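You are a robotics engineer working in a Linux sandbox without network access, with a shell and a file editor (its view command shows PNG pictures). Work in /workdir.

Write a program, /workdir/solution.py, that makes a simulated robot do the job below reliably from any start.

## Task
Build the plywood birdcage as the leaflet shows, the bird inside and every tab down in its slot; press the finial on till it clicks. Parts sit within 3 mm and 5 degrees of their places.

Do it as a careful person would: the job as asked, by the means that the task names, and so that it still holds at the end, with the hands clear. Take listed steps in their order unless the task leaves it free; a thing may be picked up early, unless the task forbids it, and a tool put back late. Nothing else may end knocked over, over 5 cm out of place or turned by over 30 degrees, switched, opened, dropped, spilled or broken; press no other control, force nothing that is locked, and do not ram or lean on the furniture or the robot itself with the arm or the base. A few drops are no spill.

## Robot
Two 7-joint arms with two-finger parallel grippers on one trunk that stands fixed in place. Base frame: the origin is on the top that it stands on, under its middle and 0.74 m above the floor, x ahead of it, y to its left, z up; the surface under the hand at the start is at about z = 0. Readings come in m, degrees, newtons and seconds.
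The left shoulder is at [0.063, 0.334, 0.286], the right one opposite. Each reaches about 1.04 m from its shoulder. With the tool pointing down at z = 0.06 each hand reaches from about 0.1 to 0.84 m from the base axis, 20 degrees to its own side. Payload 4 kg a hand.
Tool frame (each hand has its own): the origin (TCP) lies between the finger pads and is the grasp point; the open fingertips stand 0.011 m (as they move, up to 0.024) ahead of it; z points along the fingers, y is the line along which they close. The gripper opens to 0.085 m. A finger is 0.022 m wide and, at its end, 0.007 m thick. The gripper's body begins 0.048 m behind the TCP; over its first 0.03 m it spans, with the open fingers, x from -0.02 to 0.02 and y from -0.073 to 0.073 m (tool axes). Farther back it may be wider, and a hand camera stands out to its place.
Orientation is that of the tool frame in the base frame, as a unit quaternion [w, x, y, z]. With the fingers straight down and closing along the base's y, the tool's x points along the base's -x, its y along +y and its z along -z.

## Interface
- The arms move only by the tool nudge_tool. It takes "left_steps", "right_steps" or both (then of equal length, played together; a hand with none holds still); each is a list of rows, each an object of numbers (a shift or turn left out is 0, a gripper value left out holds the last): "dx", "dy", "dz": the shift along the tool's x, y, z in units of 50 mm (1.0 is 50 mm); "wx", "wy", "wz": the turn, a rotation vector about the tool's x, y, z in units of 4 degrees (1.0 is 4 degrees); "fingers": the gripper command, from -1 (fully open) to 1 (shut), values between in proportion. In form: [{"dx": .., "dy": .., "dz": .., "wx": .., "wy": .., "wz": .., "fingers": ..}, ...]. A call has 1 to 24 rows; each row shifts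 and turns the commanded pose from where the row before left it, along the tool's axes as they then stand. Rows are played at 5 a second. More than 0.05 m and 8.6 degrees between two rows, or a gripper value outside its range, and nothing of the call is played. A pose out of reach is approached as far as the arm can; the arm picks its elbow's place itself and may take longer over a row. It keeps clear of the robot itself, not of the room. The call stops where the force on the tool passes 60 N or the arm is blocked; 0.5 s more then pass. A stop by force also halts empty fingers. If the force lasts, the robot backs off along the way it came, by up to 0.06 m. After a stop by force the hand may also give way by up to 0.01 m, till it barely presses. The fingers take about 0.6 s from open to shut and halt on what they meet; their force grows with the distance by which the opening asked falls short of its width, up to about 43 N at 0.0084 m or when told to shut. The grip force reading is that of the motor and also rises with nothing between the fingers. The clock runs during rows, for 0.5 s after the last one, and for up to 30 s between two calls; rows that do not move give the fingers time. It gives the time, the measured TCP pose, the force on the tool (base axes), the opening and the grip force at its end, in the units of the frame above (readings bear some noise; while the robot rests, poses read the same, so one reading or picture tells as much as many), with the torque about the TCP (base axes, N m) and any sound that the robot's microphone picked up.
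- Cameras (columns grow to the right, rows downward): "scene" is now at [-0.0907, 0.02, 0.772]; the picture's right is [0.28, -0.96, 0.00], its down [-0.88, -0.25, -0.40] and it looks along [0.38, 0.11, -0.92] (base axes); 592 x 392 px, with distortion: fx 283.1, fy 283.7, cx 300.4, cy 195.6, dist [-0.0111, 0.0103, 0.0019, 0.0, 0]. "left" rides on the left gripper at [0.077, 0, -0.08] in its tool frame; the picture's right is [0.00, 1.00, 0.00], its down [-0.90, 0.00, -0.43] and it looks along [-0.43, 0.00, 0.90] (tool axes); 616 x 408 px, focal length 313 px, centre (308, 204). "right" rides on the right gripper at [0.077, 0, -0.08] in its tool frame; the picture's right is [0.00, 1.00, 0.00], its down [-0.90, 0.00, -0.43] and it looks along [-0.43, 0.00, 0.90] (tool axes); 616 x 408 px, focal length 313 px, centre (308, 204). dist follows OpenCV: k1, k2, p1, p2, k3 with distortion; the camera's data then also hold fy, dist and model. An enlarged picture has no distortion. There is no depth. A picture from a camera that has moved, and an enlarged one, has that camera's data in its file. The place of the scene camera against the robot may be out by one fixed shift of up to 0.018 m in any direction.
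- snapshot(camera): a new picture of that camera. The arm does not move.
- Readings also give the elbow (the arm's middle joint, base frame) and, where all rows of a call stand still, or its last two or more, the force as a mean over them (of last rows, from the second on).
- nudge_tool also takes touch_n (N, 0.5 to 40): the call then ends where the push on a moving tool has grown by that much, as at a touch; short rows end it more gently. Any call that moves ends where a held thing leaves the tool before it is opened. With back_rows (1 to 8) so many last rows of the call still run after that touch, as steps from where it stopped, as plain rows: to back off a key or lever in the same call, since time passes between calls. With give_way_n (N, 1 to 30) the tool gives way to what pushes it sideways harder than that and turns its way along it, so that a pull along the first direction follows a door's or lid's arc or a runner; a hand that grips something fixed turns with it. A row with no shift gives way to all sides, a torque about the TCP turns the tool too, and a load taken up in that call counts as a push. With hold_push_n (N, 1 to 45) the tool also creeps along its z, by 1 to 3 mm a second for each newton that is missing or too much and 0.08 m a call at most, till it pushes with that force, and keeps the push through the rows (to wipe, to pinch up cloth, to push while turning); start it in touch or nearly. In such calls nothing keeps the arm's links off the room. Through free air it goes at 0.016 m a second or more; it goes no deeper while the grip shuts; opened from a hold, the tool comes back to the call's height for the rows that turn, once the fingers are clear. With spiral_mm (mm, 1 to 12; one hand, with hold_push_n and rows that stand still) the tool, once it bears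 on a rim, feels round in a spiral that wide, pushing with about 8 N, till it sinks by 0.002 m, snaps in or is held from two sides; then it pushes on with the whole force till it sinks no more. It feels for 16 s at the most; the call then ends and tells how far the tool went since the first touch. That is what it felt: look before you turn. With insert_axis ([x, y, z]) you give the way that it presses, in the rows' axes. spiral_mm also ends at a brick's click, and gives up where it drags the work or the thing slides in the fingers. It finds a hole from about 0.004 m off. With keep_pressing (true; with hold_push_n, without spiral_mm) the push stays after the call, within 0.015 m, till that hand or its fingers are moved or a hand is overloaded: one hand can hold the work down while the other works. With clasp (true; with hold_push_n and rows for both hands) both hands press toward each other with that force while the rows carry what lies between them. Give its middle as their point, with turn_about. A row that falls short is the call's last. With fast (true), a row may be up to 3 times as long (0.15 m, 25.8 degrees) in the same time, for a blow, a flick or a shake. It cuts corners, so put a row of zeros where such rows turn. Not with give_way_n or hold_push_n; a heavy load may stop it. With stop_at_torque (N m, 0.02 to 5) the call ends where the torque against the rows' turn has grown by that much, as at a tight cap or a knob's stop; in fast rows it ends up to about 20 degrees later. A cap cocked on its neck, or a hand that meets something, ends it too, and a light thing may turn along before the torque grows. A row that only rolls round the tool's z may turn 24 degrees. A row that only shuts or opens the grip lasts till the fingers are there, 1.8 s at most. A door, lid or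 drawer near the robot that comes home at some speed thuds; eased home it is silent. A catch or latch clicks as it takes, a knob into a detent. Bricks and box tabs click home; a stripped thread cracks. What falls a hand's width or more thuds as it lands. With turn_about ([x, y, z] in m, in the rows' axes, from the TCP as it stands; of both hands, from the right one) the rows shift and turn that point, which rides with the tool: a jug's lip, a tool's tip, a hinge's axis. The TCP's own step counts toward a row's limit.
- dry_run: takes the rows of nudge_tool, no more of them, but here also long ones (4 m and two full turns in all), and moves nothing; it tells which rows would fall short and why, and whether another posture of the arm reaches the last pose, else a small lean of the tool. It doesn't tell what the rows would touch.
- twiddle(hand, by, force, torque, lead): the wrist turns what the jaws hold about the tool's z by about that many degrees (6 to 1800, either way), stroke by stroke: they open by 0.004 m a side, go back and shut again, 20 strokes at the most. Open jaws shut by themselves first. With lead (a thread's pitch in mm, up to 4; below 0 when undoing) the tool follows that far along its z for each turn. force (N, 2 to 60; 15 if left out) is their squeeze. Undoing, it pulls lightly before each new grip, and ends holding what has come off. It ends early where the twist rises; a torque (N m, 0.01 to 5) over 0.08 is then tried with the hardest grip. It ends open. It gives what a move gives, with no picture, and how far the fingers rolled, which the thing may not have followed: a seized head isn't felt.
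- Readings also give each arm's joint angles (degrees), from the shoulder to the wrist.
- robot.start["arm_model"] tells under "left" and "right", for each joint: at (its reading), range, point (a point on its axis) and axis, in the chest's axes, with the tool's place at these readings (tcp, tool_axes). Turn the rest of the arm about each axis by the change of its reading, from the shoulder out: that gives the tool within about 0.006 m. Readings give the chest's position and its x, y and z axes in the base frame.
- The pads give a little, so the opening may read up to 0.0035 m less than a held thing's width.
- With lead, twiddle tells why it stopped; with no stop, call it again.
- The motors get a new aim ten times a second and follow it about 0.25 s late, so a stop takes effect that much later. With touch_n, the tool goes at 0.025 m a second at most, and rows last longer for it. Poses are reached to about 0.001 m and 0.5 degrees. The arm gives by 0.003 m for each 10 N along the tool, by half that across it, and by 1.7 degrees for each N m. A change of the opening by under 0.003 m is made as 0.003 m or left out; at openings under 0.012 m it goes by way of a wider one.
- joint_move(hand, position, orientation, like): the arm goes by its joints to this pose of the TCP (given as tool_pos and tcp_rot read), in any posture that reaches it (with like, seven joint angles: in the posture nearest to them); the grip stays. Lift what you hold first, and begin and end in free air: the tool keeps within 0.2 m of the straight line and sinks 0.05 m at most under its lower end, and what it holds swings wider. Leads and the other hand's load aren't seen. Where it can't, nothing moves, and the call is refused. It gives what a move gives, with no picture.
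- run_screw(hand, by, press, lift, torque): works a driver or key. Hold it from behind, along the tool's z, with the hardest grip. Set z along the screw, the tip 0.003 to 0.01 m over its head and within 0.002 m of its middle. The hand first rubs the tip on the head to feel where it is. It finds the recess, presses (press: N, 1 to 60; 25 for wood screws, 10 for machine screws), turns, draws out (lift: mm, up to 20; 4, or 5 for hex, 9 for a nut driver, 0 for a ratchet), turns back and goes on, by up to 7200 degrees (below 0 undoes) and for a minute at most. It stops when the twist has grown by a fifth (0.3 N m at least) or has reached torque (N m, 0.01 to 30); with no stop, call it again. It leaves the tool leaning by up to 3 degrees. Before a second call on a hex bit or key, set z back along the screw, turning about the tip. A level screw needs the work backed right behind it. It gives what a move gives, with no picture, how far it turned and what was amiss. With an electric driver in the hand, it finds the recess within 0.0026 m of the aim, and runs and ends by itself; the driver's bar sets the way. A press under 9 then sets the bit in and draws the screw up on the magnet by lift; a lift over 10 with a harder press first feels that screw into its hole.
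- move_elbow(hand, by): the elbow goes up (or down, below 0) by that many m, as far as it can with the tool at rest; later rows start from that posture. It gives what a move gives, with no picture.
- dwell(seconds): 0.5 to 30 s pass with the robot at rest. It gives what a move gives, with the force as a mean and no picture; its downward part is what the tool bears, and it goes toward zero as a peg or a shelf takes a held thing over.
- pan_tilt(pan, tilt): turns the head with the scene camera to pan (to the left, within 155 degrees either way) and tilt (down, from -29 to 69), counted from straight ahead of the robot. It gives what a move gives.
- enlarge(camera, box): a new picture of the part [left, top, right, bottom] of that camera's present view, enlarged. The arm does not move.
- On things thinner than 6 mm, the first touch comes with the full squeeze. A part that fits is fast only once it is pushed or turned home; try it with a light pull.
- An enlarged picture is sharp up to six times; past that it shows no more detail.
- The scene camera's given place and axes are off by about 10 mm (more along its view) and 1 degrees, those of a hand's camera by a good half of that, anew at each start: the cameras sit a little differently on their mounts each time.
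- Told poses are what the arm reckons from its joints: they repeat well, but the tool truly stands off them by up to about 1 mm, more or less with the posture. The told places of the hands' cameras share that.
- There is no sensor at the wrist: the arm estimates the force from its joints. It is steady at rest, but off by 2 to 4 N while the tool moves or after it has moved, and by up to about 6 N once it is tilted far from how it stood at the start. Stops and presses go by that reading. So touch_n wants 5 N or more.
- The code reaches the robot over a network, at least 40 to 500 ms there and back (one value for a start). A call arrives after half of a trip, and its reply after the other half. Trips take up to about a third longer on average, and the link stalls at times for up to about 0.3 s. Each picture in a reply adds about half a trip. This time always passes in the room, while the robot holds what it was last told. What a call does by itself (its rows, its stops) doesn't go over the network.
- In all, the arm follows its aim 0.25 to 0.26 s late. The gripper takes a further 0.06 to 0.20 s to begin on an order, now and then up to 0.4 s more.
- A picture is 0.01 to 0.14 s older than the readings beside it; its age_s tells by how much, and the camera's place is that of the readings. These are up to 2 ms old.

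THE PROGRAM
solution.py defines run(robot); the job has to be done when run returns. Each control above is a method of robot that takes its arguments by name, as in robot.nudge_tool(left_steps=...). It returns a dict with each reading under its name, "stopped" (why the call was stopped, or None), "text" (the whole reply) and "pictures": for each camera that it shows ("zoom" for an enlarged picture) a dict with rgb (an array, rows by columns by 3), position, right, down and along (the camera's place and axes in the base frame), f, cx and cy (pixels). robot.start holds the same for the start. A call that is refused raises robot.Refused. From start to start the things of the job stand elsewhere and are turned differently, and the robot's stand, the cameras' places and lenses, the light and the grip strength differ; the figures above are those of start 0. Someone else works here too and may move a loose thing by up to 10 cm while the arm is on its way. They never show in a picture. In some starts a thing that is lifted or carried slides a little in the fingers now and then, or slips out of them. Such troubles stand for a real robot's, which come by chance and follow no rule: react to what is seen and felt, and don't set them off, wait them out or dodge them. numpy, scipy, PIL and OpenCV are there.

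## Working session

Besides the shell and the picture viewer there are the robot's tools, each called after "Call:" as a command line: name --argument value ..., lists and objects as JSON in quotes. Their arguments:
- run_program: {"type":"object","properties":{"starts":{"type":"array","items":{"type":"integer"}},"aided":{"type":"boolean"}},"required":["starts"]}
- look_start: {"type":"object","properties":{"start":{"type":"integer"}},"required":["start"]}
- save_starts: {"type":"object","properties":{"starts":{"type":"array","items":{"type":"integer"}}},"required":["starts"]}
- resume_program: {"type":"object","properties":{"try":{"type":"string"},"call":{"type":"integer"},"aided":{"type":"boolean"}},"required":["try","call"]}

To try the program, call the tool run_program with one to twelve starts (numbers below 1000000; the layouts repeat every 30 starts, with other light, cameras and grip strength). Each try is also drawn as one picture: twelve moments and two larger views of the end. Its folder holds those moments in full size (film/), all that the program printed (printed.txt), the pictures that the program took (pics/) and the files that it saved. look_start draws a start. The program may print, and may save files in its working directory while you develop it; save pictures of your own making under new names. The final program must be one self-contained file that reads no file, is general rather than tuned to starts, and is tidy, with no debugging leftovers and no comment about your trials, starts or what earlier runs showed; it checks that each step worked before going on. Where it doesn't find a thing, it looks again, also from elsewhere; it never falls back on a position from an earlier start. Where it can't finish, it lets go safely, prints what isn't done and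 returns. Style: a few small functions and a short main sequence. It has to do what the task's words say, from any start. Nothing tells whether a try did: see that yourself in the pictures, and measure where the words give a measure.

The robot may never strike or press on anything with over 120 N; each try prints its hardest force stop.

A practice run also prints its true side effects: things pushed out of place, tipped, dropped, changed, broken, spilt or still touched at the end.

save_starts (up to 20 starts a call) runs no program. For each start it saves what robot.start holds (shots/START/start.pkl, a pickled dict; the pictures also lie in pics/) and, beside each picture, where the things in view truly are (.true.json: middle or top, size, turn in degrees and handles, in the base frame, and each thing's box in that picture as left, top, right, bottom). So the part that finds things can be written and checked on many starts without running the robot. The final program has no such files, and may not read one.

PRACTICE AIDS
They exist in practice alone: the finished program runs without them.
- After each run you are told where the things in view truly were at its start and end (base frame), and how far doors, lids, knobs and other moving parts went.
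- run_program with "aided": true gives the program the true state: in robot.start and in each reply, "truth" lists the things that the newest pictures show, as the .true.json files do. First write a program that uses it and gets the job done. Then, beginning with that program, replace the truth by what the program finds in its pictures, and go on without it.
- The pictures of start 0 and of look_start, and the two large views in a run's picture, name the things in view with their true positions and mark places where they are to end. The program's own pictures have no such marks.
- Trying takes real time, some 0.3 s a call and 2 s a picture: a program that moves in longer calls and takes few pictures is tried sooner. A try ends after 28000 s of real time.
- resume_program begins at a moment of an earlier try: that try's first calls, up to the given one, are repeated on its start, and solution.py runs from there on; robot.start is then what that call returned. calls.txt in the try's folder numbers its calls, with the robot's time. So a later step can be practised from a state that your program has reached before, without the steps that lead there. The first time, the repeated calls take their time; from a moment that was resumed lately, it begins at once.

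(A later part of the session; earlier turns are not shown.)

Call:
run_program --starts '[30,31,32,33,34,35,36,37,38,39,40,41]' --aided false

```text
start 30: the program ran to its end; ended at 1062 s after 501 calls; force stops 0; side effects: none; picture: runs/046_start30/film.png
truly, at the start (base frame, m): cage plinth middle [0.333, 0.126, 0.009], turned -162.0 degrees; cage door middle [0.18, 0.29, 0.06], turned -63.0 degrees; cage side middle [0.234, 0.316, 0.06], turned -63.0 degrees; cage side middle [0.287, 0.343, 0.06], turned -63.0 degrees; cage side middle [0.341, 0.37, 0.06], turned -63.0 degrees; yellow bird middle [0.377, -0.066, 0.04], turned -74.0 degrees; roof frame middle [0.298, -0.116, 0.025], turned -74.0 degrees; slotted arch middle [0.437, -0.076, 0.035], turned -74.0 degrees; spiked arch middle [0.495, -0.059, 0.04], turned -74.0 degrees; yellow finial middle [0.223, 0.053, 0.008], turned 25.0 degrees; parts board middle [0.377, -0.093, 0.011], turned -74.0 degrees; birdcage leaflet middle [0.647, 0.117, 0.133], turned -90.0 degrees; dark arm middle [0.388, -0.268, 0.008], turned 0.0 degrees; masking tape middle [0.673, -0.228, 0.013], turned -90.0 degrees; tape dispenser middle [0.678, 0.63, 0.036], turned -76.0 degrees; pale arm middle [0.388, -0.333, 0.008], turned 0.0 degrees
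truly, at the end (base frame, m): cage plinth middle [0.333, 0.125, 0.009], turned -162.0 degrees; cage door middle [0.293, 0.112, 0.06], turned 108.0 degrees; cage side middle [0.346, 0.085, 0.06], turned 18.0 degrees; cage side middle [0.32, 0.165, 0.06], turned 18.0 degrees; cage side middle [0.373, 0.139, 0.06], turned -72.0 degrees; yellow bird middle [0.332, 0.126, 0.044], turned -72.0 degrees; roof frame middle [0.333, 0.125, 0.111], turned -72.0 degrees; slotted arch middle [0.333, 0.125, 0.135], turned -72.0 degrees; spiked arch middle [0.333, 0.125, 0.14], turned 18.0 degrees; yellow finial middle [0.333, 0.125, 0.176], turned -81.0 degrees; winder foot middle [0.368, -0.573, 0.01], turned -90.0 degrees; ribbon reel middle [0.268, 0.7, 0.008], turned -75.0 degrees; button tin middle [0.383, 0.7, 0.008], turned -110.0 degrees; red peg middle [0.433, -0.753, 0.031], turned -90.0 degrees; tall peg middle [0.493, -0.753, 0.057], turned -90.0 degrees; peg board middle [0.381, -0.808, 0.013], turned -90.0 degrees
truly, parts that move: pink mailer right inner wall turns from 90 (shut) to 0 (open) degrees: 0 at the start, 0 to 0 on the way, 0 at the end; pink mailer right wall top turns from 90 (shut) to 0 (open) degrees: -0 at the start, -0 to -0 on the way, -0 at the end; pink mailer right outer wall turns from 90 (shut) to 0 (open) degrees: -0 at the start, -0 to -0 on the way, -0 at the end
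The bird is in.
The door is in.
The side is in.
The side is in.
Setback: a part slipped out of the left hand.
The side is in.
The roof frame is in.
The slotted arch is in.
Setback: a part slipped out of the left hand.
Setback: a part slipped out of the left hand.
Setback: a part slipped out of the right hand.
Setback: a part slipped out of the right hand.
The spiked arch is in.
The finial is in.

start 31: the program ran to its end; ended at 844 s after 388 calls; force stops 0; side effects: none; picture: runs/046_start31/film.png
truly, at the start (base frame, m): cage plinth middle [0.395, 0.028, 0.009], turned 3.0 degrees; cage door middle [0.234, 0.26, 0.06], turned -98.0 degrees; cage side middle [0.294, 0.252, 0.06], turned -98.0 degrees; cage side middle [0.353, 0.245, 0.06], turned -98.0 degrees; cage side middle [0.413, 0.237, 0.06], turned -98.0 degrees; yellow bird middle [0.322, -0.198, 0.04], turned -103.0 degrees; roof frame middle [0.229, -0.203, 0.025], turned -103.0 degrees; slotted arch middle [0.37, -0.236, 0.035], turned -103.0 degrees; spiked arch middle [0.429, -0.249, 0.04], turned -103.0 degrees; yellow finial middle [0.244, -0.086, 0.008], turned 122.0 degrees; slotted stand middle [0.324, 0.248, 0.009], turned -98.0 degrees; birdcage leaflet middle [0.592, 0.041, 0.133], turned -89.0 degrees; parts board middle [0.309, -0.222, 0.011], turned -103.0 degrees; dark arm middle [0.338, -0.368, 0.008], turned 0.0 degrees; masking tape middle [0.623, -0.328, 0.013], turned -90.0 degrees; pale arm middle [0.338, -0.433, 0.008], turned 0.0 degrees
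truly, at the end (base frame, m): cage plinth middle [0.396, 0.028, 0.009], turned 3.0 degrees; cage door middle [0.354, 0.025, 0.06], turned -87.0 degrees; cage side middle [0.398, -0.014, 0.06], turned 3.0 degrees; cage side middle [0.393, 0.07, 0.06], turned 3.0 degrees; cage side middle [0.438, 0.03, 0.06], turned 93.0 degrees; yellow bird middle [0.396, 0.029, 0.044], turned -87.0 degrees; roof frame middle [0.396, 0.028, 0.111], turned -87.0 degrees; slotted arch middle [0.396, 0.028, 0.135], turned 93.0 degrees; spiked arch middle [0.396, 0.028, 0.14], turned -177.0 degrees; yellow finial middle [0.396, 0.028, 0.176], turned -10.0 degrees; winder foot middle [0.318, -0.673, 0.01], turned -90.0 degrees; button tin middle [0.333, 0.6, 0.008], turned -110.0 degrees; ribbon reel middle [0.218, 0.6, 0.008], turned -75.0 degrees; cross foot middle [0.318, -0.498, 0.01], turned 0.0 degrees; pink mailer right inner wall middle [0.244, 0.726, 0.002], turned to 0.0 degrees (shut 90.0, open 0.0); tall peg middle [0.443, -0.853, 0.057], turned -90.0 degrees
truly, parts that move: pink mailer right outer wall turns from 90 (shut) to 0 (open) degrees: -0 at the start, -0 to -0 on the way, -0 at the end; pink mailer right front ear turns from 90 (shut) to 0 (open) degrees: -0 at the start, -0 to -0 on the way, -0 at the end; pink mailer back wall turns from 90 (shut) to 0 (open) degrees: -0 at the start, -0 to -0 on the way, -0 at the end; pink mailer right inner wall turns from 90 (shut) to 0 (open) degrees: 0 at the start, 0 to 0 on the way, 0 at the end
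The bird is in.
The door is in.
The side is in.
The side is in.
The side is in.
The roof frame is in.
The slotted arch is in.
The spiked arch is in.
The finial is in.

start 32: the program ran to its end; ended at 984 s after 469 calls; force stops 0; side effects: none; picture: runs/046_start32/film.png
truly, at the start (base frame, m): cage plinth middle [0.249, 0.085, 0.009], turned -171.0 degrees; cage door middle [0.248, 0.294, 0.06], turned -98.0 degrees; cage side middle [0.308, 0.285, 0.06], turned -98.0 degrees; cage side middle [0.367, 0.276, 0.06], turned -98.0 degrees; cage side middle [0.426, 0.268, 0.06], turned -98.0 degrees; yellow bird middle [0.298, -0.064, 0.04], turned -88.0 degrees; roof frame middle [0.209, -0.093, 0.025], turned -88.0 degrees; slotted arch middle [0.354, -0.088, 0.035], turned -88.0 degrees; spiked arch middle [0.414, -0.086, 0.04], turned -88.0 degrees; yellow finial middle [0.496, -0.203, 0.008], turned 108.0 degrees; slotted stand middle [0.337, 0.281, 0.009], turned -98.0 degrees; parts board middle [0.291, -0.09, 0.011], turned -88.0 degrees; birdcage leaflet middle [0.621, 0.073, 0.133], turned -84.0 degrees; button tin middle [0.383, 0.65, 0.008], turned -110.0 degrees; dark arm middle [0.388, -0.318, 0.008], turned 0.0 degrees; tape dispenser middle [0.678, 0.58, 0.036], turned -76.0 degrees
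truly, at the end (base frame, m): cage plinth middle [0.249, 0.085, 0.009], turned -170.0 degrees; cage door middle [0.208, 0.078, 0.06], turned 100.0 degrees; cage side middle [0.257, 0.044, 0.06], turned 10.0 degrees; cage side middle [0.242, 0.127, 0.06], turned 10.0 degrees; cage side middle [0.291, 0.093, 0.06], turned 100.0 degrees; yellow bird middle [0.249, 0.086, 0.044], turned -80.0 degrees; roof frame middle [0.249, 0.085, 0.111], turned -80.0 degrees; slotted arch middle [0.249, 0.085, 0.135], turned -80.0 degrees; spiked arch middle [0.249, 0.085, 0.14], turned 10.0 degrees; yellow finial middle [0.249, 0.085, 0.176], turned -140.0 degrees; winder foot middle [0.368, -0.623, 0.01], turned -90.0 degrees; ribbon reel middle [0.268, 0.65, 0.008], turned -75.0 degrees; button tin middle [0.383, 0.65, 0.008], turned -110.0 degrees; pink mailer right inner wall middle [0.294, 0.776, 0.002], turned to 0.0 degrees (shut 90.0, open 0.0); red peg middle [0.433, -0.803, 0.031], turned -90.0 degrees; tall peg middle [0.493, -0.803, 0.057], turned -90.0 degrees
truly, parts that move: pink mailer right inner wall turns from 90 (shut) to 0 (open) degrees: 0 at the start, 0 to 0 on the way, 0 at the end; pink mailer right wall top turns from 90 (shut) to 0 (open) degrees: -0 at the start, -0 to -0 on the way, -0 at the end; pink mailer right outer wall turns from 90 (shut) to 0 (open) degrees: -0 at the start, -0 to -0 on the way, -0 at the end; pink mailer right back ear turns from 90 (shut) to 0 (open) degrees: 0 at the start, 0 to 0 on the way, 0 at the end
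The bird is in.
Setback: a part slipped out of the right hand.
The door is in.
The side is in.
The side is in.
The side is in.
The roof frame is in.
The slotted arch is in.
The spiked arch is in.
The finial is in.

start 33: the program ran to its end; ended at 866 s after 381 calls; force stops 0; side effects: none; picture: runs/046_start33/film.png
truly, at the start (base frame, m): cage plinth middle [0.268, 0.013, 0.009], turned 155.0 degrees; cage door middle [0.159, 0.269, 0.06], turned -109.0 degrees; cage side middle [0.215, 0.25, 0.06], turned -109.0 degrees; cage side middle [0.272, 0.231, 0.06], turned -109.0 degrees; cage side middle [0.329, 0.212, 0.06], turned -109.0 degrees; yellow bird middle [0.237, -0.172, 0.04], turned -86.0 degrees; roof frame middle [0.149, -0.204, 0.025], turned -86.0 degrees; slotted arch middle [0.294, -0.194, 0.035], turned -86.0 degrees; spiked arch middle [0.354, -0.19, 0.04], turned -86.0 degrees; yellow finial middle [0.461, -0.059, 0.008], turned -44.0 degrees; birdcage leaflet middle [0.595, -0.029, 0.133], turned -90.0 degrees; slotted stand middle [0.244, 0.24, 0.009], turned -109.0 degrees; parts board middle [0.231, -0.198, 0.011], turned -86.0 degrees; dark arm middle [0.338, -0.368, 0.008], turned 0.0 degrees; masking tape middle [0.623, -0.328, 0.013], turned -90.0 degrees; pale arm middle [0.338, -0.433, 0.008], turned 0.0 degrees
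truly, at the end (base frame, m): cage plinth middle [0.268, 0.011, 0.009], turned 155.0 degrees; cage door middle [0.23, 0.029, 0.06], turned 65.0 degrees; cage side middle [0.251, -0.027, 0.06], turned -25.0 degrees; cage side middle [0.287, 0.049, 0.06], turned -25.0 degrees; cage side middle [0.306, -0.007, 0.06], turned -115.0 degrees; yellow bird middle [0.268, 0.012, 0.044], turned -115.0 degrees; roof frame middle [0.269, 0.01, 0.111], turned -115.0 degrees; slotted arch middle [0.269, 0.011, 0.135], turned -115.0 degrees; spiked arch middle [0.269, 0.01, 0.14], turned -25.0 degrees; yellow finial middle [0.269, 0.01, 0.176], turned 82.0 degrees; winder foot middle [0.318, -0.673, 0.01], turned -90.0 degrees; button tin middle [0.333, 0.6, 0.008], turned -110.0 degrees; ribbon reel middle [0.218, 0.6, 0.008], turned -75.0 degrees; cross foot middle [0.318, -0.498, 0.01], turned 0.0 degrees; pink mailer right inner wall middle [0.244, 0.726, 0.002], turned to 0.0 degrees (shut 90.0, open 0.0); tall peg middle [0.443, -0.853, 0.057], turned -90.0 degrees
truly, parts that move: pink mailer right outer wall turns from 90 (shut) to 0 (open) degrees: -0 at the start, -0 to -0 on the way, -0 at the end; pink mailer right front ear turns from 90 (shut) to 0 (open) degrees: -0 at the start, -0 to -0 on the way, -0 at the end; pink mailer back wall turns from 90 (shut) to 0 (open) degrees: -0 at the start, -0 to -0 on the way, -0 at the end; pink mailer right inner wall turns from 90 (shut) to 0 (open) degrees: 0 at the start, 0 to 0 on the way, 0 at the end; pink mailer right back ear turns from 90 (shut) to 0 (open) degrees: 0 at the start, 0 to 0 on the way, 0 at the end
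The bird is in.
The door is in.
The side is in.
The side is in.
The side is in.
The roof frame is in.
The slotted arch is in.
The spiked arch is in.
The finial is in.

start 34: the program ran to its end; ended at 1006 s after 466 calls; force stops 0; side effects: none; picture: runs/046_start34/film.png
truly, at the start (base frame, m): cage plinth middle [0.356, 0.06, 0.009], turned 131.0 degrees; cage door middle [0.281, 0.242, 0.06], turned -65.0 degrees; cage side middle [0.335, 0.267, 0.06], turned -65.0 degrees; cage side middle [0.39, 0.293, 0.06], turned -65.0 degrees; cage side middle [0.444, 0.318, 0.06], turned -65.0 degrees; yellow bird middle [0.365, -0.12, 0.04], turned -84.0 degrees; roof frame middle [0.278, -0.156, 0.025], turned -84.0 degrees; slotted arch middle [0.423, -0.14, 0.035], turned -84.0 degrees; spiked arch middle [0.482, -0.134, 0.04], turned -84.0 degrees; yellow finial middle [0.473, 0.001, 0.008], turned 49.0 degrees; slotted stand middle [0.362, 0.28, 0.009], turned -65.0 degrees; parts board middle [0.36, -0.147, 0.011], turned -84.0 degrees; birdcage leaflet middle [0.644, 0.065, 0.133], turned -92.0 degrees; dark arm middle [0.388, -0.318, 0.008], turned 0.0 degrees; masking tape middle [0.673, -0.278, 0.013], turned -90.0 degrees; pale arm middle [0.388, -0.383, 0.008], turned 0.0 degrees
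truly, at the end (base frame, m): cage plinth middle [0.355, 0.06, 0.009], turned 131.0 degrees; cage door middle [0.323, 0.032, 0.06], turned -49.0 degrees; cage side middle [0.382, 0.028, 0.06], turned 41.0 degrees; cage side middle [0.328, 0.091, 0.06], turned 41.0 degrees; cage side middle [0.387, 0.087, 0.06], turned -49.0 degrees; yellow bird middle [0.355, 0.06, 0.044], turned -49.0 degrees; roof frame middle [0.354, 0.06, 0.111], turned -139.0 degrees; slotted arch middle [0.442, -0.139, 0.02], turned -84.0 degrees; spiked arch middle [0.453, -0.137, 0.016], turned -84.0 degrees; yellow finial middle [0.449, 0.151, 0.014], turned -52.0 degrees; winder foot middle [0.368, -0.623, 0.01], turned -90.0 degrees; ribbon reel middle [0.268, 0.65, 0.008], turned -75.0 degrees; button tin middle [0.383, 0.65, 0.008], turned -110.0 degrees; red peg middle [0.433, -0.803, 0.031], turned -90.0 degrees; tall peg middle [0.493, -0.803, 0.057], turned -90.0 degrees; cross foot middle [0.368, -0.448, 0.01], turned 0.0 degrees
truly, parts that move: pink mailer right inner wall turns from 90 (shut) to 0 (open) degrees: 0 at the start, 0 to 0 on the way, 0 at the end; pink mailer right front ear turns from 90 (shut) to 0 (open) degrees: -0 at the start, -0 to -0 on the way, -0 at the end; pink mailer right lid wing turns from 90 (shut) to 0 (open) degrees: 0 at the start, 0 to 0 on the way, 0 at the end; pink mailer right outer wall turns from 90 (shut) to 0 (open) degrees: -0 at the start, -0 to -0 on the way, -0 at the end
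Setback: a part slipped out of the left hand.
The bird is in.
The door is in.
The side is in.
The side is in.
The side is in.
Setback: a part slipped out of the left hand.
Setback: a part slipped out of the right hand.
The roof frame is in.
Setback: the fingers did not get down to the slotted arch.
Setback: no hand can take the slotted arch.
Setback: no hand can take the slotted arch.
Setback: no hand can take the slotted arch.
Setback: no hand can take the slotted arch.
Setback: no hand can take the slotted arch.
Setback: no hand can take the slotted arch.
Setback: no hand can take the slotted arch.
Setback: no hand can take the slotted arch.
Setback: no hand can take the slotted arch.
Setback: no hand can take the slotted arch.
Setback: no hand can take the slotted arch.
Setback: no hand can take the slotted arch.
Setback: no hand can take the slotted arch.
Setback: no hand can take the slotted arch.
Stopped: too many setbacks. Not done: slotted arch, spiked arch, finial.

start 35: the program ran to its end; ended at 757 s after 360 calls; force stops 0; side effects: none; picture: runs/046_start35/film.png
truly, at the start (base frame, m): cage plinth middle [0.304, 0.067, 0.009], turned -48.0 degrees; cage door middle [0.175, 0.228, 0.06], turned -77.0 degrees; cage side middle [0.233, 0.242, 0.06], turned -77.0 degrees; cage side middle [0.292, 0.255, 0.06], turned -77.0 degrees; cage side middle [0.35, 0.269, 0.06], turned -77.0 degrees; yellow bird middle [0.248, -0.113, 0.04], turned -77.0 degrees; roof frame middle [0.166, -0.158, 0.025], turned -77.0 degrees; slotted arch middle [0.308, -0.126, 0.035], turned -77.0 degrees; spiked arch middle [0.366, -0.112, 0.04], turned -77.0 degrees; yellow finial middle [0.156, 0.004, 0.008], turned 49.0 degrees; birdcage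 leaflet middle [0.553, 0.067, 0.133], turned -99.0 degrees; parts board middle [0.247, -0.14, 0.011], turned -77.0 degrees; slotted stand middle [0.262, 0.249, 0.009], turned -77.0 degrees; tape dispenser middle [0.628, 0.53, 0.036], turned -76.0 degrees
truly, at the end (base frame, m): cage plinth middle [0.305, 0.066, 0.009], turned -48.0 degrees; cage door middle [0.274, 0.038, 0.06], turned -48.0 degrees; cage side middle [0.332, 0.035, 0.06], turned -138.0 degrees; cage side middle [0.277, 0.097, 0.06], turned 42.0 degrees; cage side middle [0.336, 0.094, 0.06], turned -48.0 degrees; yellow bird middle [0.304, 0.067, 0.044], turned -48.0 degrees; roof frame middle [0.305, 0.066, 0.111], turned -48.0 degrees; slotted arch middle [0.305, 0.066, 0.135], turned -48.0 degrees; spiked arch middle [0.304, 0.066, 0.14], turned -138.0 degrees; yellow finial middle [0.304, 0.066, 0.176], turned 149.0 degrees; winder foot middle [0.318, -0.673, 0.01], turned -90.0 degrees; button tin middle [0.333, 0.6, 0.008], turned -110.0 degrees; ribbon reel middle [0.218, 0.6, 0.008], turned -75.0 degrees; cross foot middle [0.318, -0.498, 0.01], turned 0.0 degrees; pink mailer right inner wall middle [0.244, 0.726, 0.002], turned to 0.0 degrees (shut 90.0, open 0.0); tall peg middle [0.443, -0.853, 0.057], turned -90.0 degrees
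truly, parts that move: pink mailer right inner wall turns from 90 (shut) to 0 (open) degrees: 0 at the start, 0 to 0 on the way, 0 at the end; pink mailer right outer wall turns from 90 (shut) to 0 (open) degrees: -0 at the start, -0 to -0 on the way, -0 at the end; pink mailer right front ear turns from 90 (shut) to 0 (open) degrees: -0 at the start, -0 to -0 on the way, -0 at the end
The bird is in.
The door is in.
The side is in.
The side is in.
The side is in.
The roof frame is in.
The slotted arch is in.
The spiked arch is in.
The finial is in.

start 36: the program ran to its end; ended at 2414 s after 866 calls; force stops 0; side effects: none; picture: runs/046_start36/film.png
truly, at the start (base frame, m): cage plinth middle [0.32, 0.083, 0.009], turned -18.0 degrees; cage door middle [0.164, 0.282, 0.06], turned -95.0 degrees; cage side middle [0.224, 0.277, 0.06], turned -95.0 degrees; cage side middle [0.283, 0.272, 0.06], turned -95.0 degrees; cage side middle [0.343, 0.267, 0.06], turned -95.0 degrees; yellow bird middle [0.391, -0.135, 0.04], turned -94.0 degrees; roof frame middle [0.299, -0.155, 0.025], turned -94.0 degrees; slotted arch middle [0.444, -0.165, 0.035], turned -94.0 degrees; spiked arch middle [0.504, -0.169, 0.04], turned -94.0 degrees; yellow finial middle [0.435, 0.122, 0.008], turned 76.0 degrees; parts board middle [0.381, -0.161, 0.011], turned -94.0 degrees; birdcage leaflet middle [0.619, 0.168, 0.133], turned -97.0 degrees; tape dispenser middle [0.678, 0.58, 0.036], turned -76.0 degrees; slotted stand middle [0.254, 0.275, 0.009], turned -95.0 degrees; dark arm middle [0.388, -0.318, 0.008], turned 0.0 degrees; button tin middle [0.383, 0.65, 0.008], turned -110.0 degrees
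truly, at the end (base frame, m): cage plinth middle [0.32, 0.083, 0.009], turned -18.0 degrees; cage door middle [0.28, 0.096, 0.06], turned -108.0 degrees; cage side middle [0.308, 0.043, 0.06], turned -18.0 degrees; cage side middle [0.333, 0.123, 0.06], turned -18.0 degrees; cage side middle [0.36, 0.07, 0.06], turned -108.0 degrees; yellow bird middle [0.321, 0.084, 0.044], turned -108.0 degrees; roof frame middle [0.32, 0.083, 0.111], turned -108.0 degrees; slotted arch middle [0.321, 0.083, 0.135], turned -108.0 degrees; spiked arch middle [0.321, 0.083, 0.14], turned -18.0 degrees; yellow finial middle [0.559, 0.526, 0.014], turned 49.0 degrees; winder foot middle [0.368, -0.623, 0.01], turned -90.0 degrees; ribbon reel middle [0.268, 0.65, 0.008], turned -75.0 degrees; button tin middle [0.383, 0.65, 0.008], turned -110.0 degrees; red peg middle [0.433, -0.803, 0.031], turned -90.0 degrees; pink mailer right inner wall middle [0.294, 0.776, 0.002], turned to 0.0 degrees (shut 90.0, open 0.0); tall peg middle [0.493, -0.803, 0.057], turned -90.0 degrees
truly, parts that move: pink mailer right inner wall turns from 90 (shut) to 0 (open) degrees: 0 at the start, 0 to 0 on the way, 0 at the end; pink mailer right wall top turns from 90 (shut) to 0 (open) degrees: -0 at the start, -0 to -0 on the way, -0 at the end; pink mailer right outer wall turns from 90 (shut) to 0 (open) degrees: -0 at the start, -0 to -0 on the way, -0 at the end; pink mailer right back ear turns from 90 (shut) to 0 (open) degrees: 0 at the start, 0 to 0 on the way, 0 at the end
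Setback: a part slipped out of the left hand.
Setback: a part slipped out of the left hand.
Setback: the finial was not found.
Setback: the finial was not found.
The bird is in.
The door is in.
The side is in.
The side is in.
The side is in.
The roof frame is in.
The slotted arch is in.
The spiked arch is in.
Setback: the finial was not found.
Setback: the finial was not found.
Setback: the finial was not found.
Setback: the finial was not found.
Setback: the finial was not found.
Setback: the finial was not found.
Setback: the finial was not found.
Setback: the finial was not found.
Setback: the finial was not found.
Setback: the finial was not found.
Setback: the finial was not found.
Setback: the finial was not found.
Setback: the finial was not found.
Setback: the finial was not found.
Setback: the finial was not found.
Stopped: too many setbacks. Not done: finial.

start 37: the program ran to its end; ended at 821 s after 395 calls; force stops 0; side effects: none; picture: runs/046_start37/film.png
truly, at the start (base frame, m): cage plinth middle [0.369, 0.125, 0.009], turned 70.0 degrees; cage door middle [0.215, 0.277, 0.06], turned -85.0 degrees; cage side middle [0.275, 0.282, 0.06], turned -85.0 degrees; cage side middle [0.335, 0.287, 0.06], turned -85.0 degrees; cage side middle [0.395, 0.292, 0.06], turned -85.0 degrees; yellow bird middle [0.338, -0.112, 0.04], turned -111.0 degrees; roof frame middle [0.244, -0.105, 0.025], turned -111.0 degrees; slotted arch middle [0.38, -0.156, 0.035], turned -111.0 degrees; spiked arch middle [0.436, -0.177, 0.04], turned -111.0 degrees; yellow finial middle [0.221, 0.055, 0.008], turned 162.0 degrees; birdcage leaflet middle [0.627, 0.096, 0.133], turned -92.0 degrees; parts board middle [0.321, -0.134, 0.011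], turned -111.0 degrees; slotted stand middle [0.305, 0.284, 0.009], turned -85.0 degrees; dark arm middle [0.388, -0.318, 0.008], turned 0.0 degrees; masking tape middle [0.673, -0.278, 0.013], turned -90.0 degrees; pale arm middle [0.388, -0.383, 0.008], turned 0.0 degrees
truly, at the end (base frame, m): cage plinth middle [0.368, 0.125, 0.009], turned 70.0 degrees; cage door middle [0.329, 0.138, 0.06], turned -110.0 degrees; cage side middle [0.355, 0.085, 0.06], turned -20.0 degrees; cage side middle [0.383, 0.164, 0.06], turned -20.0 degrees; cage side middle [0.408, 0.11, 0.06], turned -110.0 degrees; yellow bird middle [0.369, 0.125, 0.044], turned -110.0 degrees; roof frame middle [0.369, 0.124, 0.111], turned -110.0 degrees; slotted arch middle [0.369, 0.124, 0.135], turned -110.0 degrees; spiked arch middle [0.369, 0.124, 0.14], turned 160.0 degrees; yellow finial middle [0.369, 0.124, 0.176], turned -27.0 degrees; winder foot middle [0.368, -0.623, 0.01], turned -90.0 degrees; ribbon reel middle [0.268, 0.65, 0.008], turned -75.0 degrees; button tin middle [0.383, 0.65, 0.008], turned -110.0 degrees; red peg middle [0.433, -0.803, 0.031], turned -90.0 degrees; tall peg middle [0.493, -0.803, 0.057], turned -90.0 degrees; tall peg middle [0.433, -0.858, 0.057], turned -90.0 degrees
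truly, parts that move: pink mailer right inner wall turns from 90 (shut) to 0 (open) degrees: 0 at the start, 0 to 0 on the way, 0 at the end; pink mailer right outer wall turns from 90 (shut) to 0 (open) degrees: -0 at the start, -0 to -0 on the way, -0 at the end; pink mailer right front ear turns from 90 (shut) to 0 (open) degrees: -0 at the start, -0 to -0 on the way, -0 at the end
The bird is in.
The door is in.
The side is in.
The side is in.
The side is in.
The roof frame is in.
The slotted arch is in.
The spiked arch is in.
The finial is in.

start 38: the program ran to its end; ended at 998 s after 393 calls; force stops 0; side effects: none; picture: runs/046_start38/film.png
truly, at the start (base frame, m): cage plinth middle [0.308, 0.079, 0.009], turned 82.0 degrees; cage door middle [0.147, 0.239, 0.06], turned -93.0 degrees; cage side middle [0.207, 0.236, 0.06], turned -93.0 degrees; cage side middle [0.267, 0.233, 0.06], turned -93.0 degrees; cage side middle [0.327, 0.23, 0.06], turned -93.0 degrees; yellow bird middle [0.239, -0.107, 0.04], turned -66.0 degrees; roof frame middle [0.167, -0.167, 0.025], turned -66.0 degrees; slotted arch middle [0.3, -0.109, 0.035], turned -66.0 degrees; spiked arch middle [0.355, -0.085, 0.04], turned -66.0 degrees; yellow finial middle [0.527, -0.227, 0.008], turned 61.0 degrees; birdcage leaflet middle [0.521, 0.022, 0.133], turned -89.0 degrees; parts board middle [0.243, -0.134, 0.011], turned -66.0 degrees; slotted stand middle [0.237, 0.235, 0.009], turned -93.0 degrees; tape dispenser middle [0.628, 0.53, 0.036], turned -76.0 degrees; dark arm middle [0.338, -0.368, 0.008], turned 0.0 degrees; masking tape middle [0.623, -0.328, 0.013], turned -90.0 degrees
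truly, at the end (base frame, m): cage plinth middle [0.308, 0.077, 0.009], turned 82.0 degrees; cage door middle [0.266, 0.082, 0.06], turned -98.0 degrees; cage side middle [0.302, 0.035, 0.06], turned -8.0 degrees; cage side middle [0.314, 0.118, 0.06], turned -8.0 degrees; cage side middle [0.349, 0.071, 0.06], turned -98.0 degrees; yellow bird middle [0.308, 0.078, 0.044], turned -98.0 degrees; roof frame middle [0.308, 0.076, 0.111], turned -98.0 degrees; slotted arch middle [0.308, 0.076, 0.135], turned -98.0 degrees; spiked arch middle [0.308, 0.076, 0.14], turned -8.0 degrees; yellow finial middle [0.308, 0.076, 0.176], turned 11.0 degrees; winder foot middle [0.318, -0.673, 0.01], turned -90.0 degrees; button tin middle [0.333, 0.6, 0.008], turned -110.0 degrees; ribbon reel middle [0.218, 0.6, 0.008], turned -75.0 degrees; cross foot middle [0.318, -0.498, 0.01], turned 0.0 degrees; pink mailer right inner wall middle [0.244, 0.726, 0.002], turned to 0.0 degrees (shut 90.0, open 0.0); tall peg middle [0.443, -0.853, 0.057], turned -90.0 degrees
truly, parts that move: pink mailer right inner wall turns from 90 (shut) to 0 (open) degrees: 0 at the start, 0 to 0 on the way, 0 at the end
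Setback: the fingers did not get down to the finial.
The bird is in.
The door is in.
The side is in.
The side is in.
The side is in.
The roof frame is in.
The slotted arch is in.
The spiked arch is in.
The finial is in.

start 39: the program ran to its end; ended at 838 s after 404 calls; force stops 0; side effects: none; picture: runs/046_start39/film.png
truly, at the start (base frame, m): cage plinth middle [0.237, 0.022, 0.009], turned 40.0 degrees; cage door middle [0.196, 0.278, 0.06], turned -115.0 degrees; cage side middle [0.251, 0.253, 0.06], turned -115.0 degrees; cage side middle [0.305, 0.227, 0.06], turned -115.0 degrees; cage side middle [0.359, 0.202, 0.06], turned -115.0 degrees; yellow bird middle [0.254, -0.156, 0.04], turned -84.0 degrees; roof frame middle [0.167, -0.192, 0.025], turned -84.0 degrees; slotted arch middle [0.311, -0.175, 0.035], turned -84.0 degrees; spiked arch middle [0.371, -0.169, 0.04], turned -84.0 degrees; yellow finial middle [0.443, -0.287, 0.008], turned -158.0 degrees; birdcage leaflet middle [0.541, -0.02, 0.133], turned -95.0 degrees; parts board middle [0.249, -0.182, 0.011], turned -84.0 degrees; slotted stand middle [0.278, 0.24, 0.009], turned -115.0 degrees; dark arm middle [0.338, -0.368, 0.008], turned 0.0 degrees; masking tape middle [0.623, -0.328, 0.013], turned -90.0 degrees; pale arm middle [0.338, -0.433, 0.008], turned 0.0 degrees
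truly, at the end (base frame, m): cage plinth middle [0.237, 0.021, 0.009], turned 39.0 degrees; cage door middle [0.205, -0.006, 0.06], turned 130.0 degrees; cage side middle [0.263, -0.011, 0.06], turned -141.0 degrees; cage side middle [0.21, 0.054, 0.06], turned -141.0 degrees; cage side middle [0.269, 0.048, 0.06], turned -51.0 degrees; yellow bird middle [0.236, 0.022, 0.044], turned -51.0 degrees; roof frame middle [0.237, 0.021, 0.111], turned -51.0 degrees; slotted arch middle [0.237, 0.021, 0.135], turned -51.0 degrees; spiked arch middle [0.237, 0.021, 0.14], turned -141.0 degrees; yellow finial middle [0.237, 0.021, 0.176], turned -66.0 degrees; winder foot middle [0.318, -0.673, 0.01], turned -90.0 degrees; button tin middle [0.333, 0.6, 0.008], turned -110.0 degrees; ribbon reel middle [0.218, 0.6, 0.008], turned -75.0 degrees; cross foot middle [0.318, -0.498, 0.01], turned 0.0 degrees; pink mailer right inner wall middle [0.244, 0.726, 0.002], turned to 0.0 degrees (shut 90.0, open 0.0); tall peg middle [0.443, -0.853, 0.057], turned -90.0 degrees
truly, parts that move: pink mailer right outer wall turns from 90 (shut) to 0 (open) degrees: -0 at the start, -0 to -0 on the way, -0 at the end; pink mailer right front ear turns from 90 (shut) to 0 (open) degrees: -0 at the start, -0 to -0 on the way, -0 at the end; pink mailer right inner wall turns from 90 (shut) to 0 (open) degrees: 0 at the start, 0 to 0 on the way, 0 at the end
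The bird is in.
The door is in.
The side is in.
The side is in.
The side is in.
The roof frame is in.
The slotted arch is in.
The spiked arch is in.
The finial is in.

start 40: the program ran to its end; ended at 852 s after 383 calls; force stops 0; side effects: none; picture: runs/046_start40/film.png
truly, at the start (base frame, m): cage plinth middle [0.213, 0.035, 0.009], turned 90.0 degrees; cage door middle [0.258, 0.238, 0.06], turned -109.0 degrees; cage side middle [0.315, 0.219, 0.06], turned -109.0 degrees; cage side middle [0.371, 0.2, 0.06], turned -109.0 degrees; cage side middle [0.428, 0.18, 0.06], turned -109.0 degrees; yellow bird middle [0.253, -0.17, 0.04], turned -80.0 degrees; roof frame middle [0.168, -0.211, 0.025], turned -80.0 degrees; slotted arch middle [0.311, -0.186, 0.035], turned -80.0 degrees; spiked arch middle [0.37, -0.175, 0.04], turned -80.0 degrees; yellow finial middle [0.424, 0.026, 0.008], turned 25.0 degrees; birdcage leaflet middle [0.591, 0.042, 0.133], turned -89.0 degrees; slotted stand middle [0.343, 0.209, 0.009], turned -109.0 degrees; parts board middle [0.25, -0.197, 0.011], turned -80.0 degrees; dark arm middle [0.338, -0.368, 0.008], turned 0.0 degrees; masking tape middle [0.623, -0.328, 0.013], turned -90.0 degrees; pale arm middle [0.338, -0.433, 0.008], turned 0.0 degrees
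truly, at the end (base frame, m): cage plinth middle [0.212, 0.035, 0.009], turned 90.0 degrees; cage door middle [0.17, 0.034, 0.06], turned -89.0 degrees; cage side middle [0.213, -0.007, 0.06], turned 0.0 degrees; cage side middle [0.212, 0.077, 0.06], turned -180.0 degrees; cage side middle [0.254, 0.035, 0.06], turned -89.0 degrees; yellow bird middle [0.213, 0.036, 0.044], turned -90.0 degrees; roof frame middle [0.212, 0.034, 0.111], turned -89.0 degrees; slotted arch middle [0.212, 0.034, 0.135], turned -89.0 degrees; spiked arch middle [0.212, 0.034, 0.14], turned 1.0 degrees; yellow finial middle [0.212, 0.034, 0.176], turned 137.0 degrees; winder foot middle [0.318, -0.673, 0.01], turned -90.0 degrees; button tin middle [0.333, 0.6, 0.008], turned -110.0 degrees; ribbon reel middle [0.218, 0.6, 0.008], turned -75.0 degrees; cross foot middle [0.318, -0.498, 0.01], turned 0.0 degrees; tall peg middle [0.443, -0.853, 0.057], turned -90.0 degrees; skein winder leaflet middle [0.597, -0.673, 0.133], turned -90.0 degrees
The bird is in.
The door is in.
The side is in.
The side is in.
The side is in.
The roof frame is in.
The slotted arch is in.
The spiked arch is in.
The finial is in.

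start 41: the program ran to its end; ended at 1008 s after 397 calls; force stops 0; side effects: none; picture: runs/046_start41/film.png
truly, at the start (base frame, m): cage plinth middle [0.327, 0.02, 0.009], turned 155.0 degrees; cage door middle [0.237, 0.18, 0.06], turned -90.0 degrees; cage side middle [0.297, 0.18, 0.06], turned -90.0 degrees; cage side middle [0.357, 0.179, 0.06], turned -90.0 degrees; cage side middle [0.417, 0.179, 0.06], turned -90.0 degrees; yellow bird middle [0.297, -0.134, 0.04], turned -94.0 degrees; roof frame middle [0.206, -0.154, 0.025], turned -94.0 degrees; slotted arch middle [0.35, -0.163, 0.035], turned -94.0 degrees; spiked arch middle [0.41, -0.167, 0.04], turned -94.0 degrees; yellow finial middle [0.381, -0.145, 0.023], turned 142.0 degrees; birdcage leaflet middle [0.576, -0.02, 0.133], turned -89.0 degrees; slotted stand middle [0.327, 0.18, 0.009], turned -90.0 degrees; parts board middle [0.288, -0.159, 0.011], turned -94.0 degrees; dark arm middle [0.338, -0.368, 0.008], turned 0.0 degrees; masking tape middle [0.623, -0.328, 0.013], turned -90.0 degrees; pale arm middle [0.338, -0.433, 0.008], turned 0.0 degrees
truly, at the end (base frame, m): cage plinth middle [0.328, 0.019, 0.009], turned 155.0 degrees; cage door middle [0.29, 0.037, 0.06], turned -115.0 degrees; cage side middle [0.311, -0.019, 0.06], turned -25.0 degrees; cage side middle [0.346, 0.057, 0.06], turned -25.0 degrees; cage side middle [0.366, 0.001, 0.06], turned -115.0 degrees; yellow bird middle [0.329, 0.02, 0.044], turned -115.0 degrees; roof frame middle [0.328, 0.019, 0.111], turned -115.0 degrees; slotted arch middle [0.329, 0.019, 0.135], turned -115.0 degrees; spiked arch middle [0.329, 0.019, 0.14], turned 155.0 degrees; yellow finial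 middle [0.329, 0.019, 0.176], turned -111.0 degrees; winder foot middle [0.318, -0.673, 0.01], turned -90.0 degrees; button tin middle [0.333, 0.6, 0.008], turned -110.0 degrees; ribbon reel middle [0.218, 0.6, 0.008], turned -75.0 degrees; cross foot middle [0.318, -0.498, 0.01], turned 0.0 degrees; pink mailer right inner wall middle [0.244, 0.726, 0.002], turned to 0.0 degrees (shut 90.0, open 0.0); tall peg middle [0.443, -0.853, 0.057], turned -90.0 degrees
truly, parts that move: pink mailer right outer wall turns from 90 (shut) to 0 (open) degrees: -0 at the start, -0 to -0 on the way, -0 at the end; pink mailer right front ear turns from 90 (shut) to 0 (open) degrees: -0 at the start, -0 to -0 on the way, -0 at the end; pink mailer right inner wall turns from 90 (shut) to 0 (open) degrees: 0 at the start, 0 to 0 on the way, 0 at the end
Setback: no hand can take the finial.
Setback: no hand can take the finial.
Setback: no hand can take the finial.
Setback: no hand can take the finial.
The bird is in.
The door is in.
The side is in.
The side is in.
The side is in.
The roof frame is in.
The slotted arch is in.
The spiked arch is in.
The finial is in.
```

```bash
cd /workdir; ls runs/046_start34 runs/046_start34/film; ls runs/046_start34/pics | grep png | tail -n 70 | tr '\n' ' '; echo; ls runs/046_start36/pics | grep png | head -n 70 | tr '\n' ' '; head -c 600 runs/046_start34/calls.txt
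```

```text
runs/046_start34:
calls.txt
film
film.png
pics
printed.txt
solution.py

runs/046_start34/film:
00_0s.png
01_43s.png
02_75s.png
03_120s.png
04_183s.png
05_236s.png
06_330s.png
07_410s.png
08_574s.png
09_804s.png
10_893s.png
11_1006s.png
154_zoom.png 172_zoom.png 175_zoom.png 179_zoom.png 182_zoom.png 189_zoom.png 193_zoom.png 206_zoom.png 209_zoom.png 215_zoom.png 218_zoom.png 226_zoom.png 230_zoom.png 238_zoom.png 243_zoom.png 248_zoom.png 251_zoom.png 259_zoom.png 264_zoom.png 272_zoom.png 279_zoom.png 283_zoom.png 287_zoom.png 289_zoom.png 297_zoom.png 303_zoom.png 310_zoom.png 320_zoom.png 328_zoom.png 337_zoom.png 340_zoom.png 344_zoom.png 346_zoom.png 353_zoom.png 357_zoom.png 364_zoom.png 368_zoom.png 373_zoom.png 375_zoom.png 387_zoom.png 388_zoom.png 391_zoom.png 393_zoom.png 398_zoom.png 409_zoom.png 410_zoom.png 412_zoom.png 415_zoom.png 419_zoom.png 427_zoom.png 432_zoom.png 439_zoom.png 443_zoom.png 448_zoom.png 450_zoom.png 460_zoom.png 464_zoom.png 468_zoom.png 472_zoom.png 476_zoom.png 480_zoom.png 485_zoom.png 489_zoom.png 493_zoom.png 497_zoom.png 501_zoom.png 505_zoom.png 509_zoom.png 514_zoom.png 518_zoom.png 
000_left.png 000_right.png 000_scene.png 005_zoom.png 006_zoom.png 007_zoom.png 010_zoom.png 012_zoom.png 015_zoom.png 019_zoom.png 022_zoom.png 026_zoom.png 029_zoom.png 033_zoom.png 036_zoom.png 045_zoom.png 049_zoom.png 051_zoom.png 056_zoom.png 059_zoom.png 063_zoom.png 065_zoom.png 069_zoom.png 071_zoom.png 077_zoom.png 078_zoom.png 079_zoom.png 080_zoom.png 081_zoom.png 082_zoom.png 083_zoom.png 086_zoom.png 093_zoom.png 112_zoom.png 119_zoom.png 135_zoom.png 138_zoom.png 141_zoom.png 142_zoom.png 143_zoom.png 144_zoom.png 146_zoom.png 151_zoom.png 166_zoom.png 173_zoom.png 186_zoom.png 189_zoom.png 191_zoom.png 192_zoom.png 193_zoom.png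 195_zoom.png 198_zoom.png 203_zoom.png 204_zoom.png 210_zoom.png 213_zoom.png 215_zoom.png 218_zoom.png 219_zoom.png 220_zoom.png 222_zoom.png 225_zoom.png 226_zoom.png 231_zoom.png 232_zoom.png 233_zoom.png 239_zoom.png 242_zoom.png 243_zoom.png 248_zoom.png 1 7.4 s joint_move
2 15.3 s joint_move
3 15.3 s enlarge
4 15.9 s enlarge
5 16.9 s enlarge
6 23.5 s nudge_tool
7 23.6 s enlarge
8 26.1 s nudge_tool
9 26.2 s enlarge
10 28.7 s nudge_tool
11 28.8 s enlarge
12 33.2 s nudge_tool
13 35.0 s move_elbow
14 35.0 s enlarge
15 37.5 s nudge_tool
16 38.6 s move_elbow
17 38.7 s enlarge
18 43.1 s nudge_tool
19 45.0 s move_elbow
20 45.1 s enlarge
21 47.7 s nudge_tool
22 47.8 s enlarge
23 52.3 s nudge_tool
24 53.8 s move_elbow
25 53.9 s enlarge
26 56.4 s nudge_tool
27 56.5 s enlarge
28 62.3 s nudge_tool
29 67.1 s nudge_tool
30 69.3 s joint_move
31 74.6 s nudge_
```

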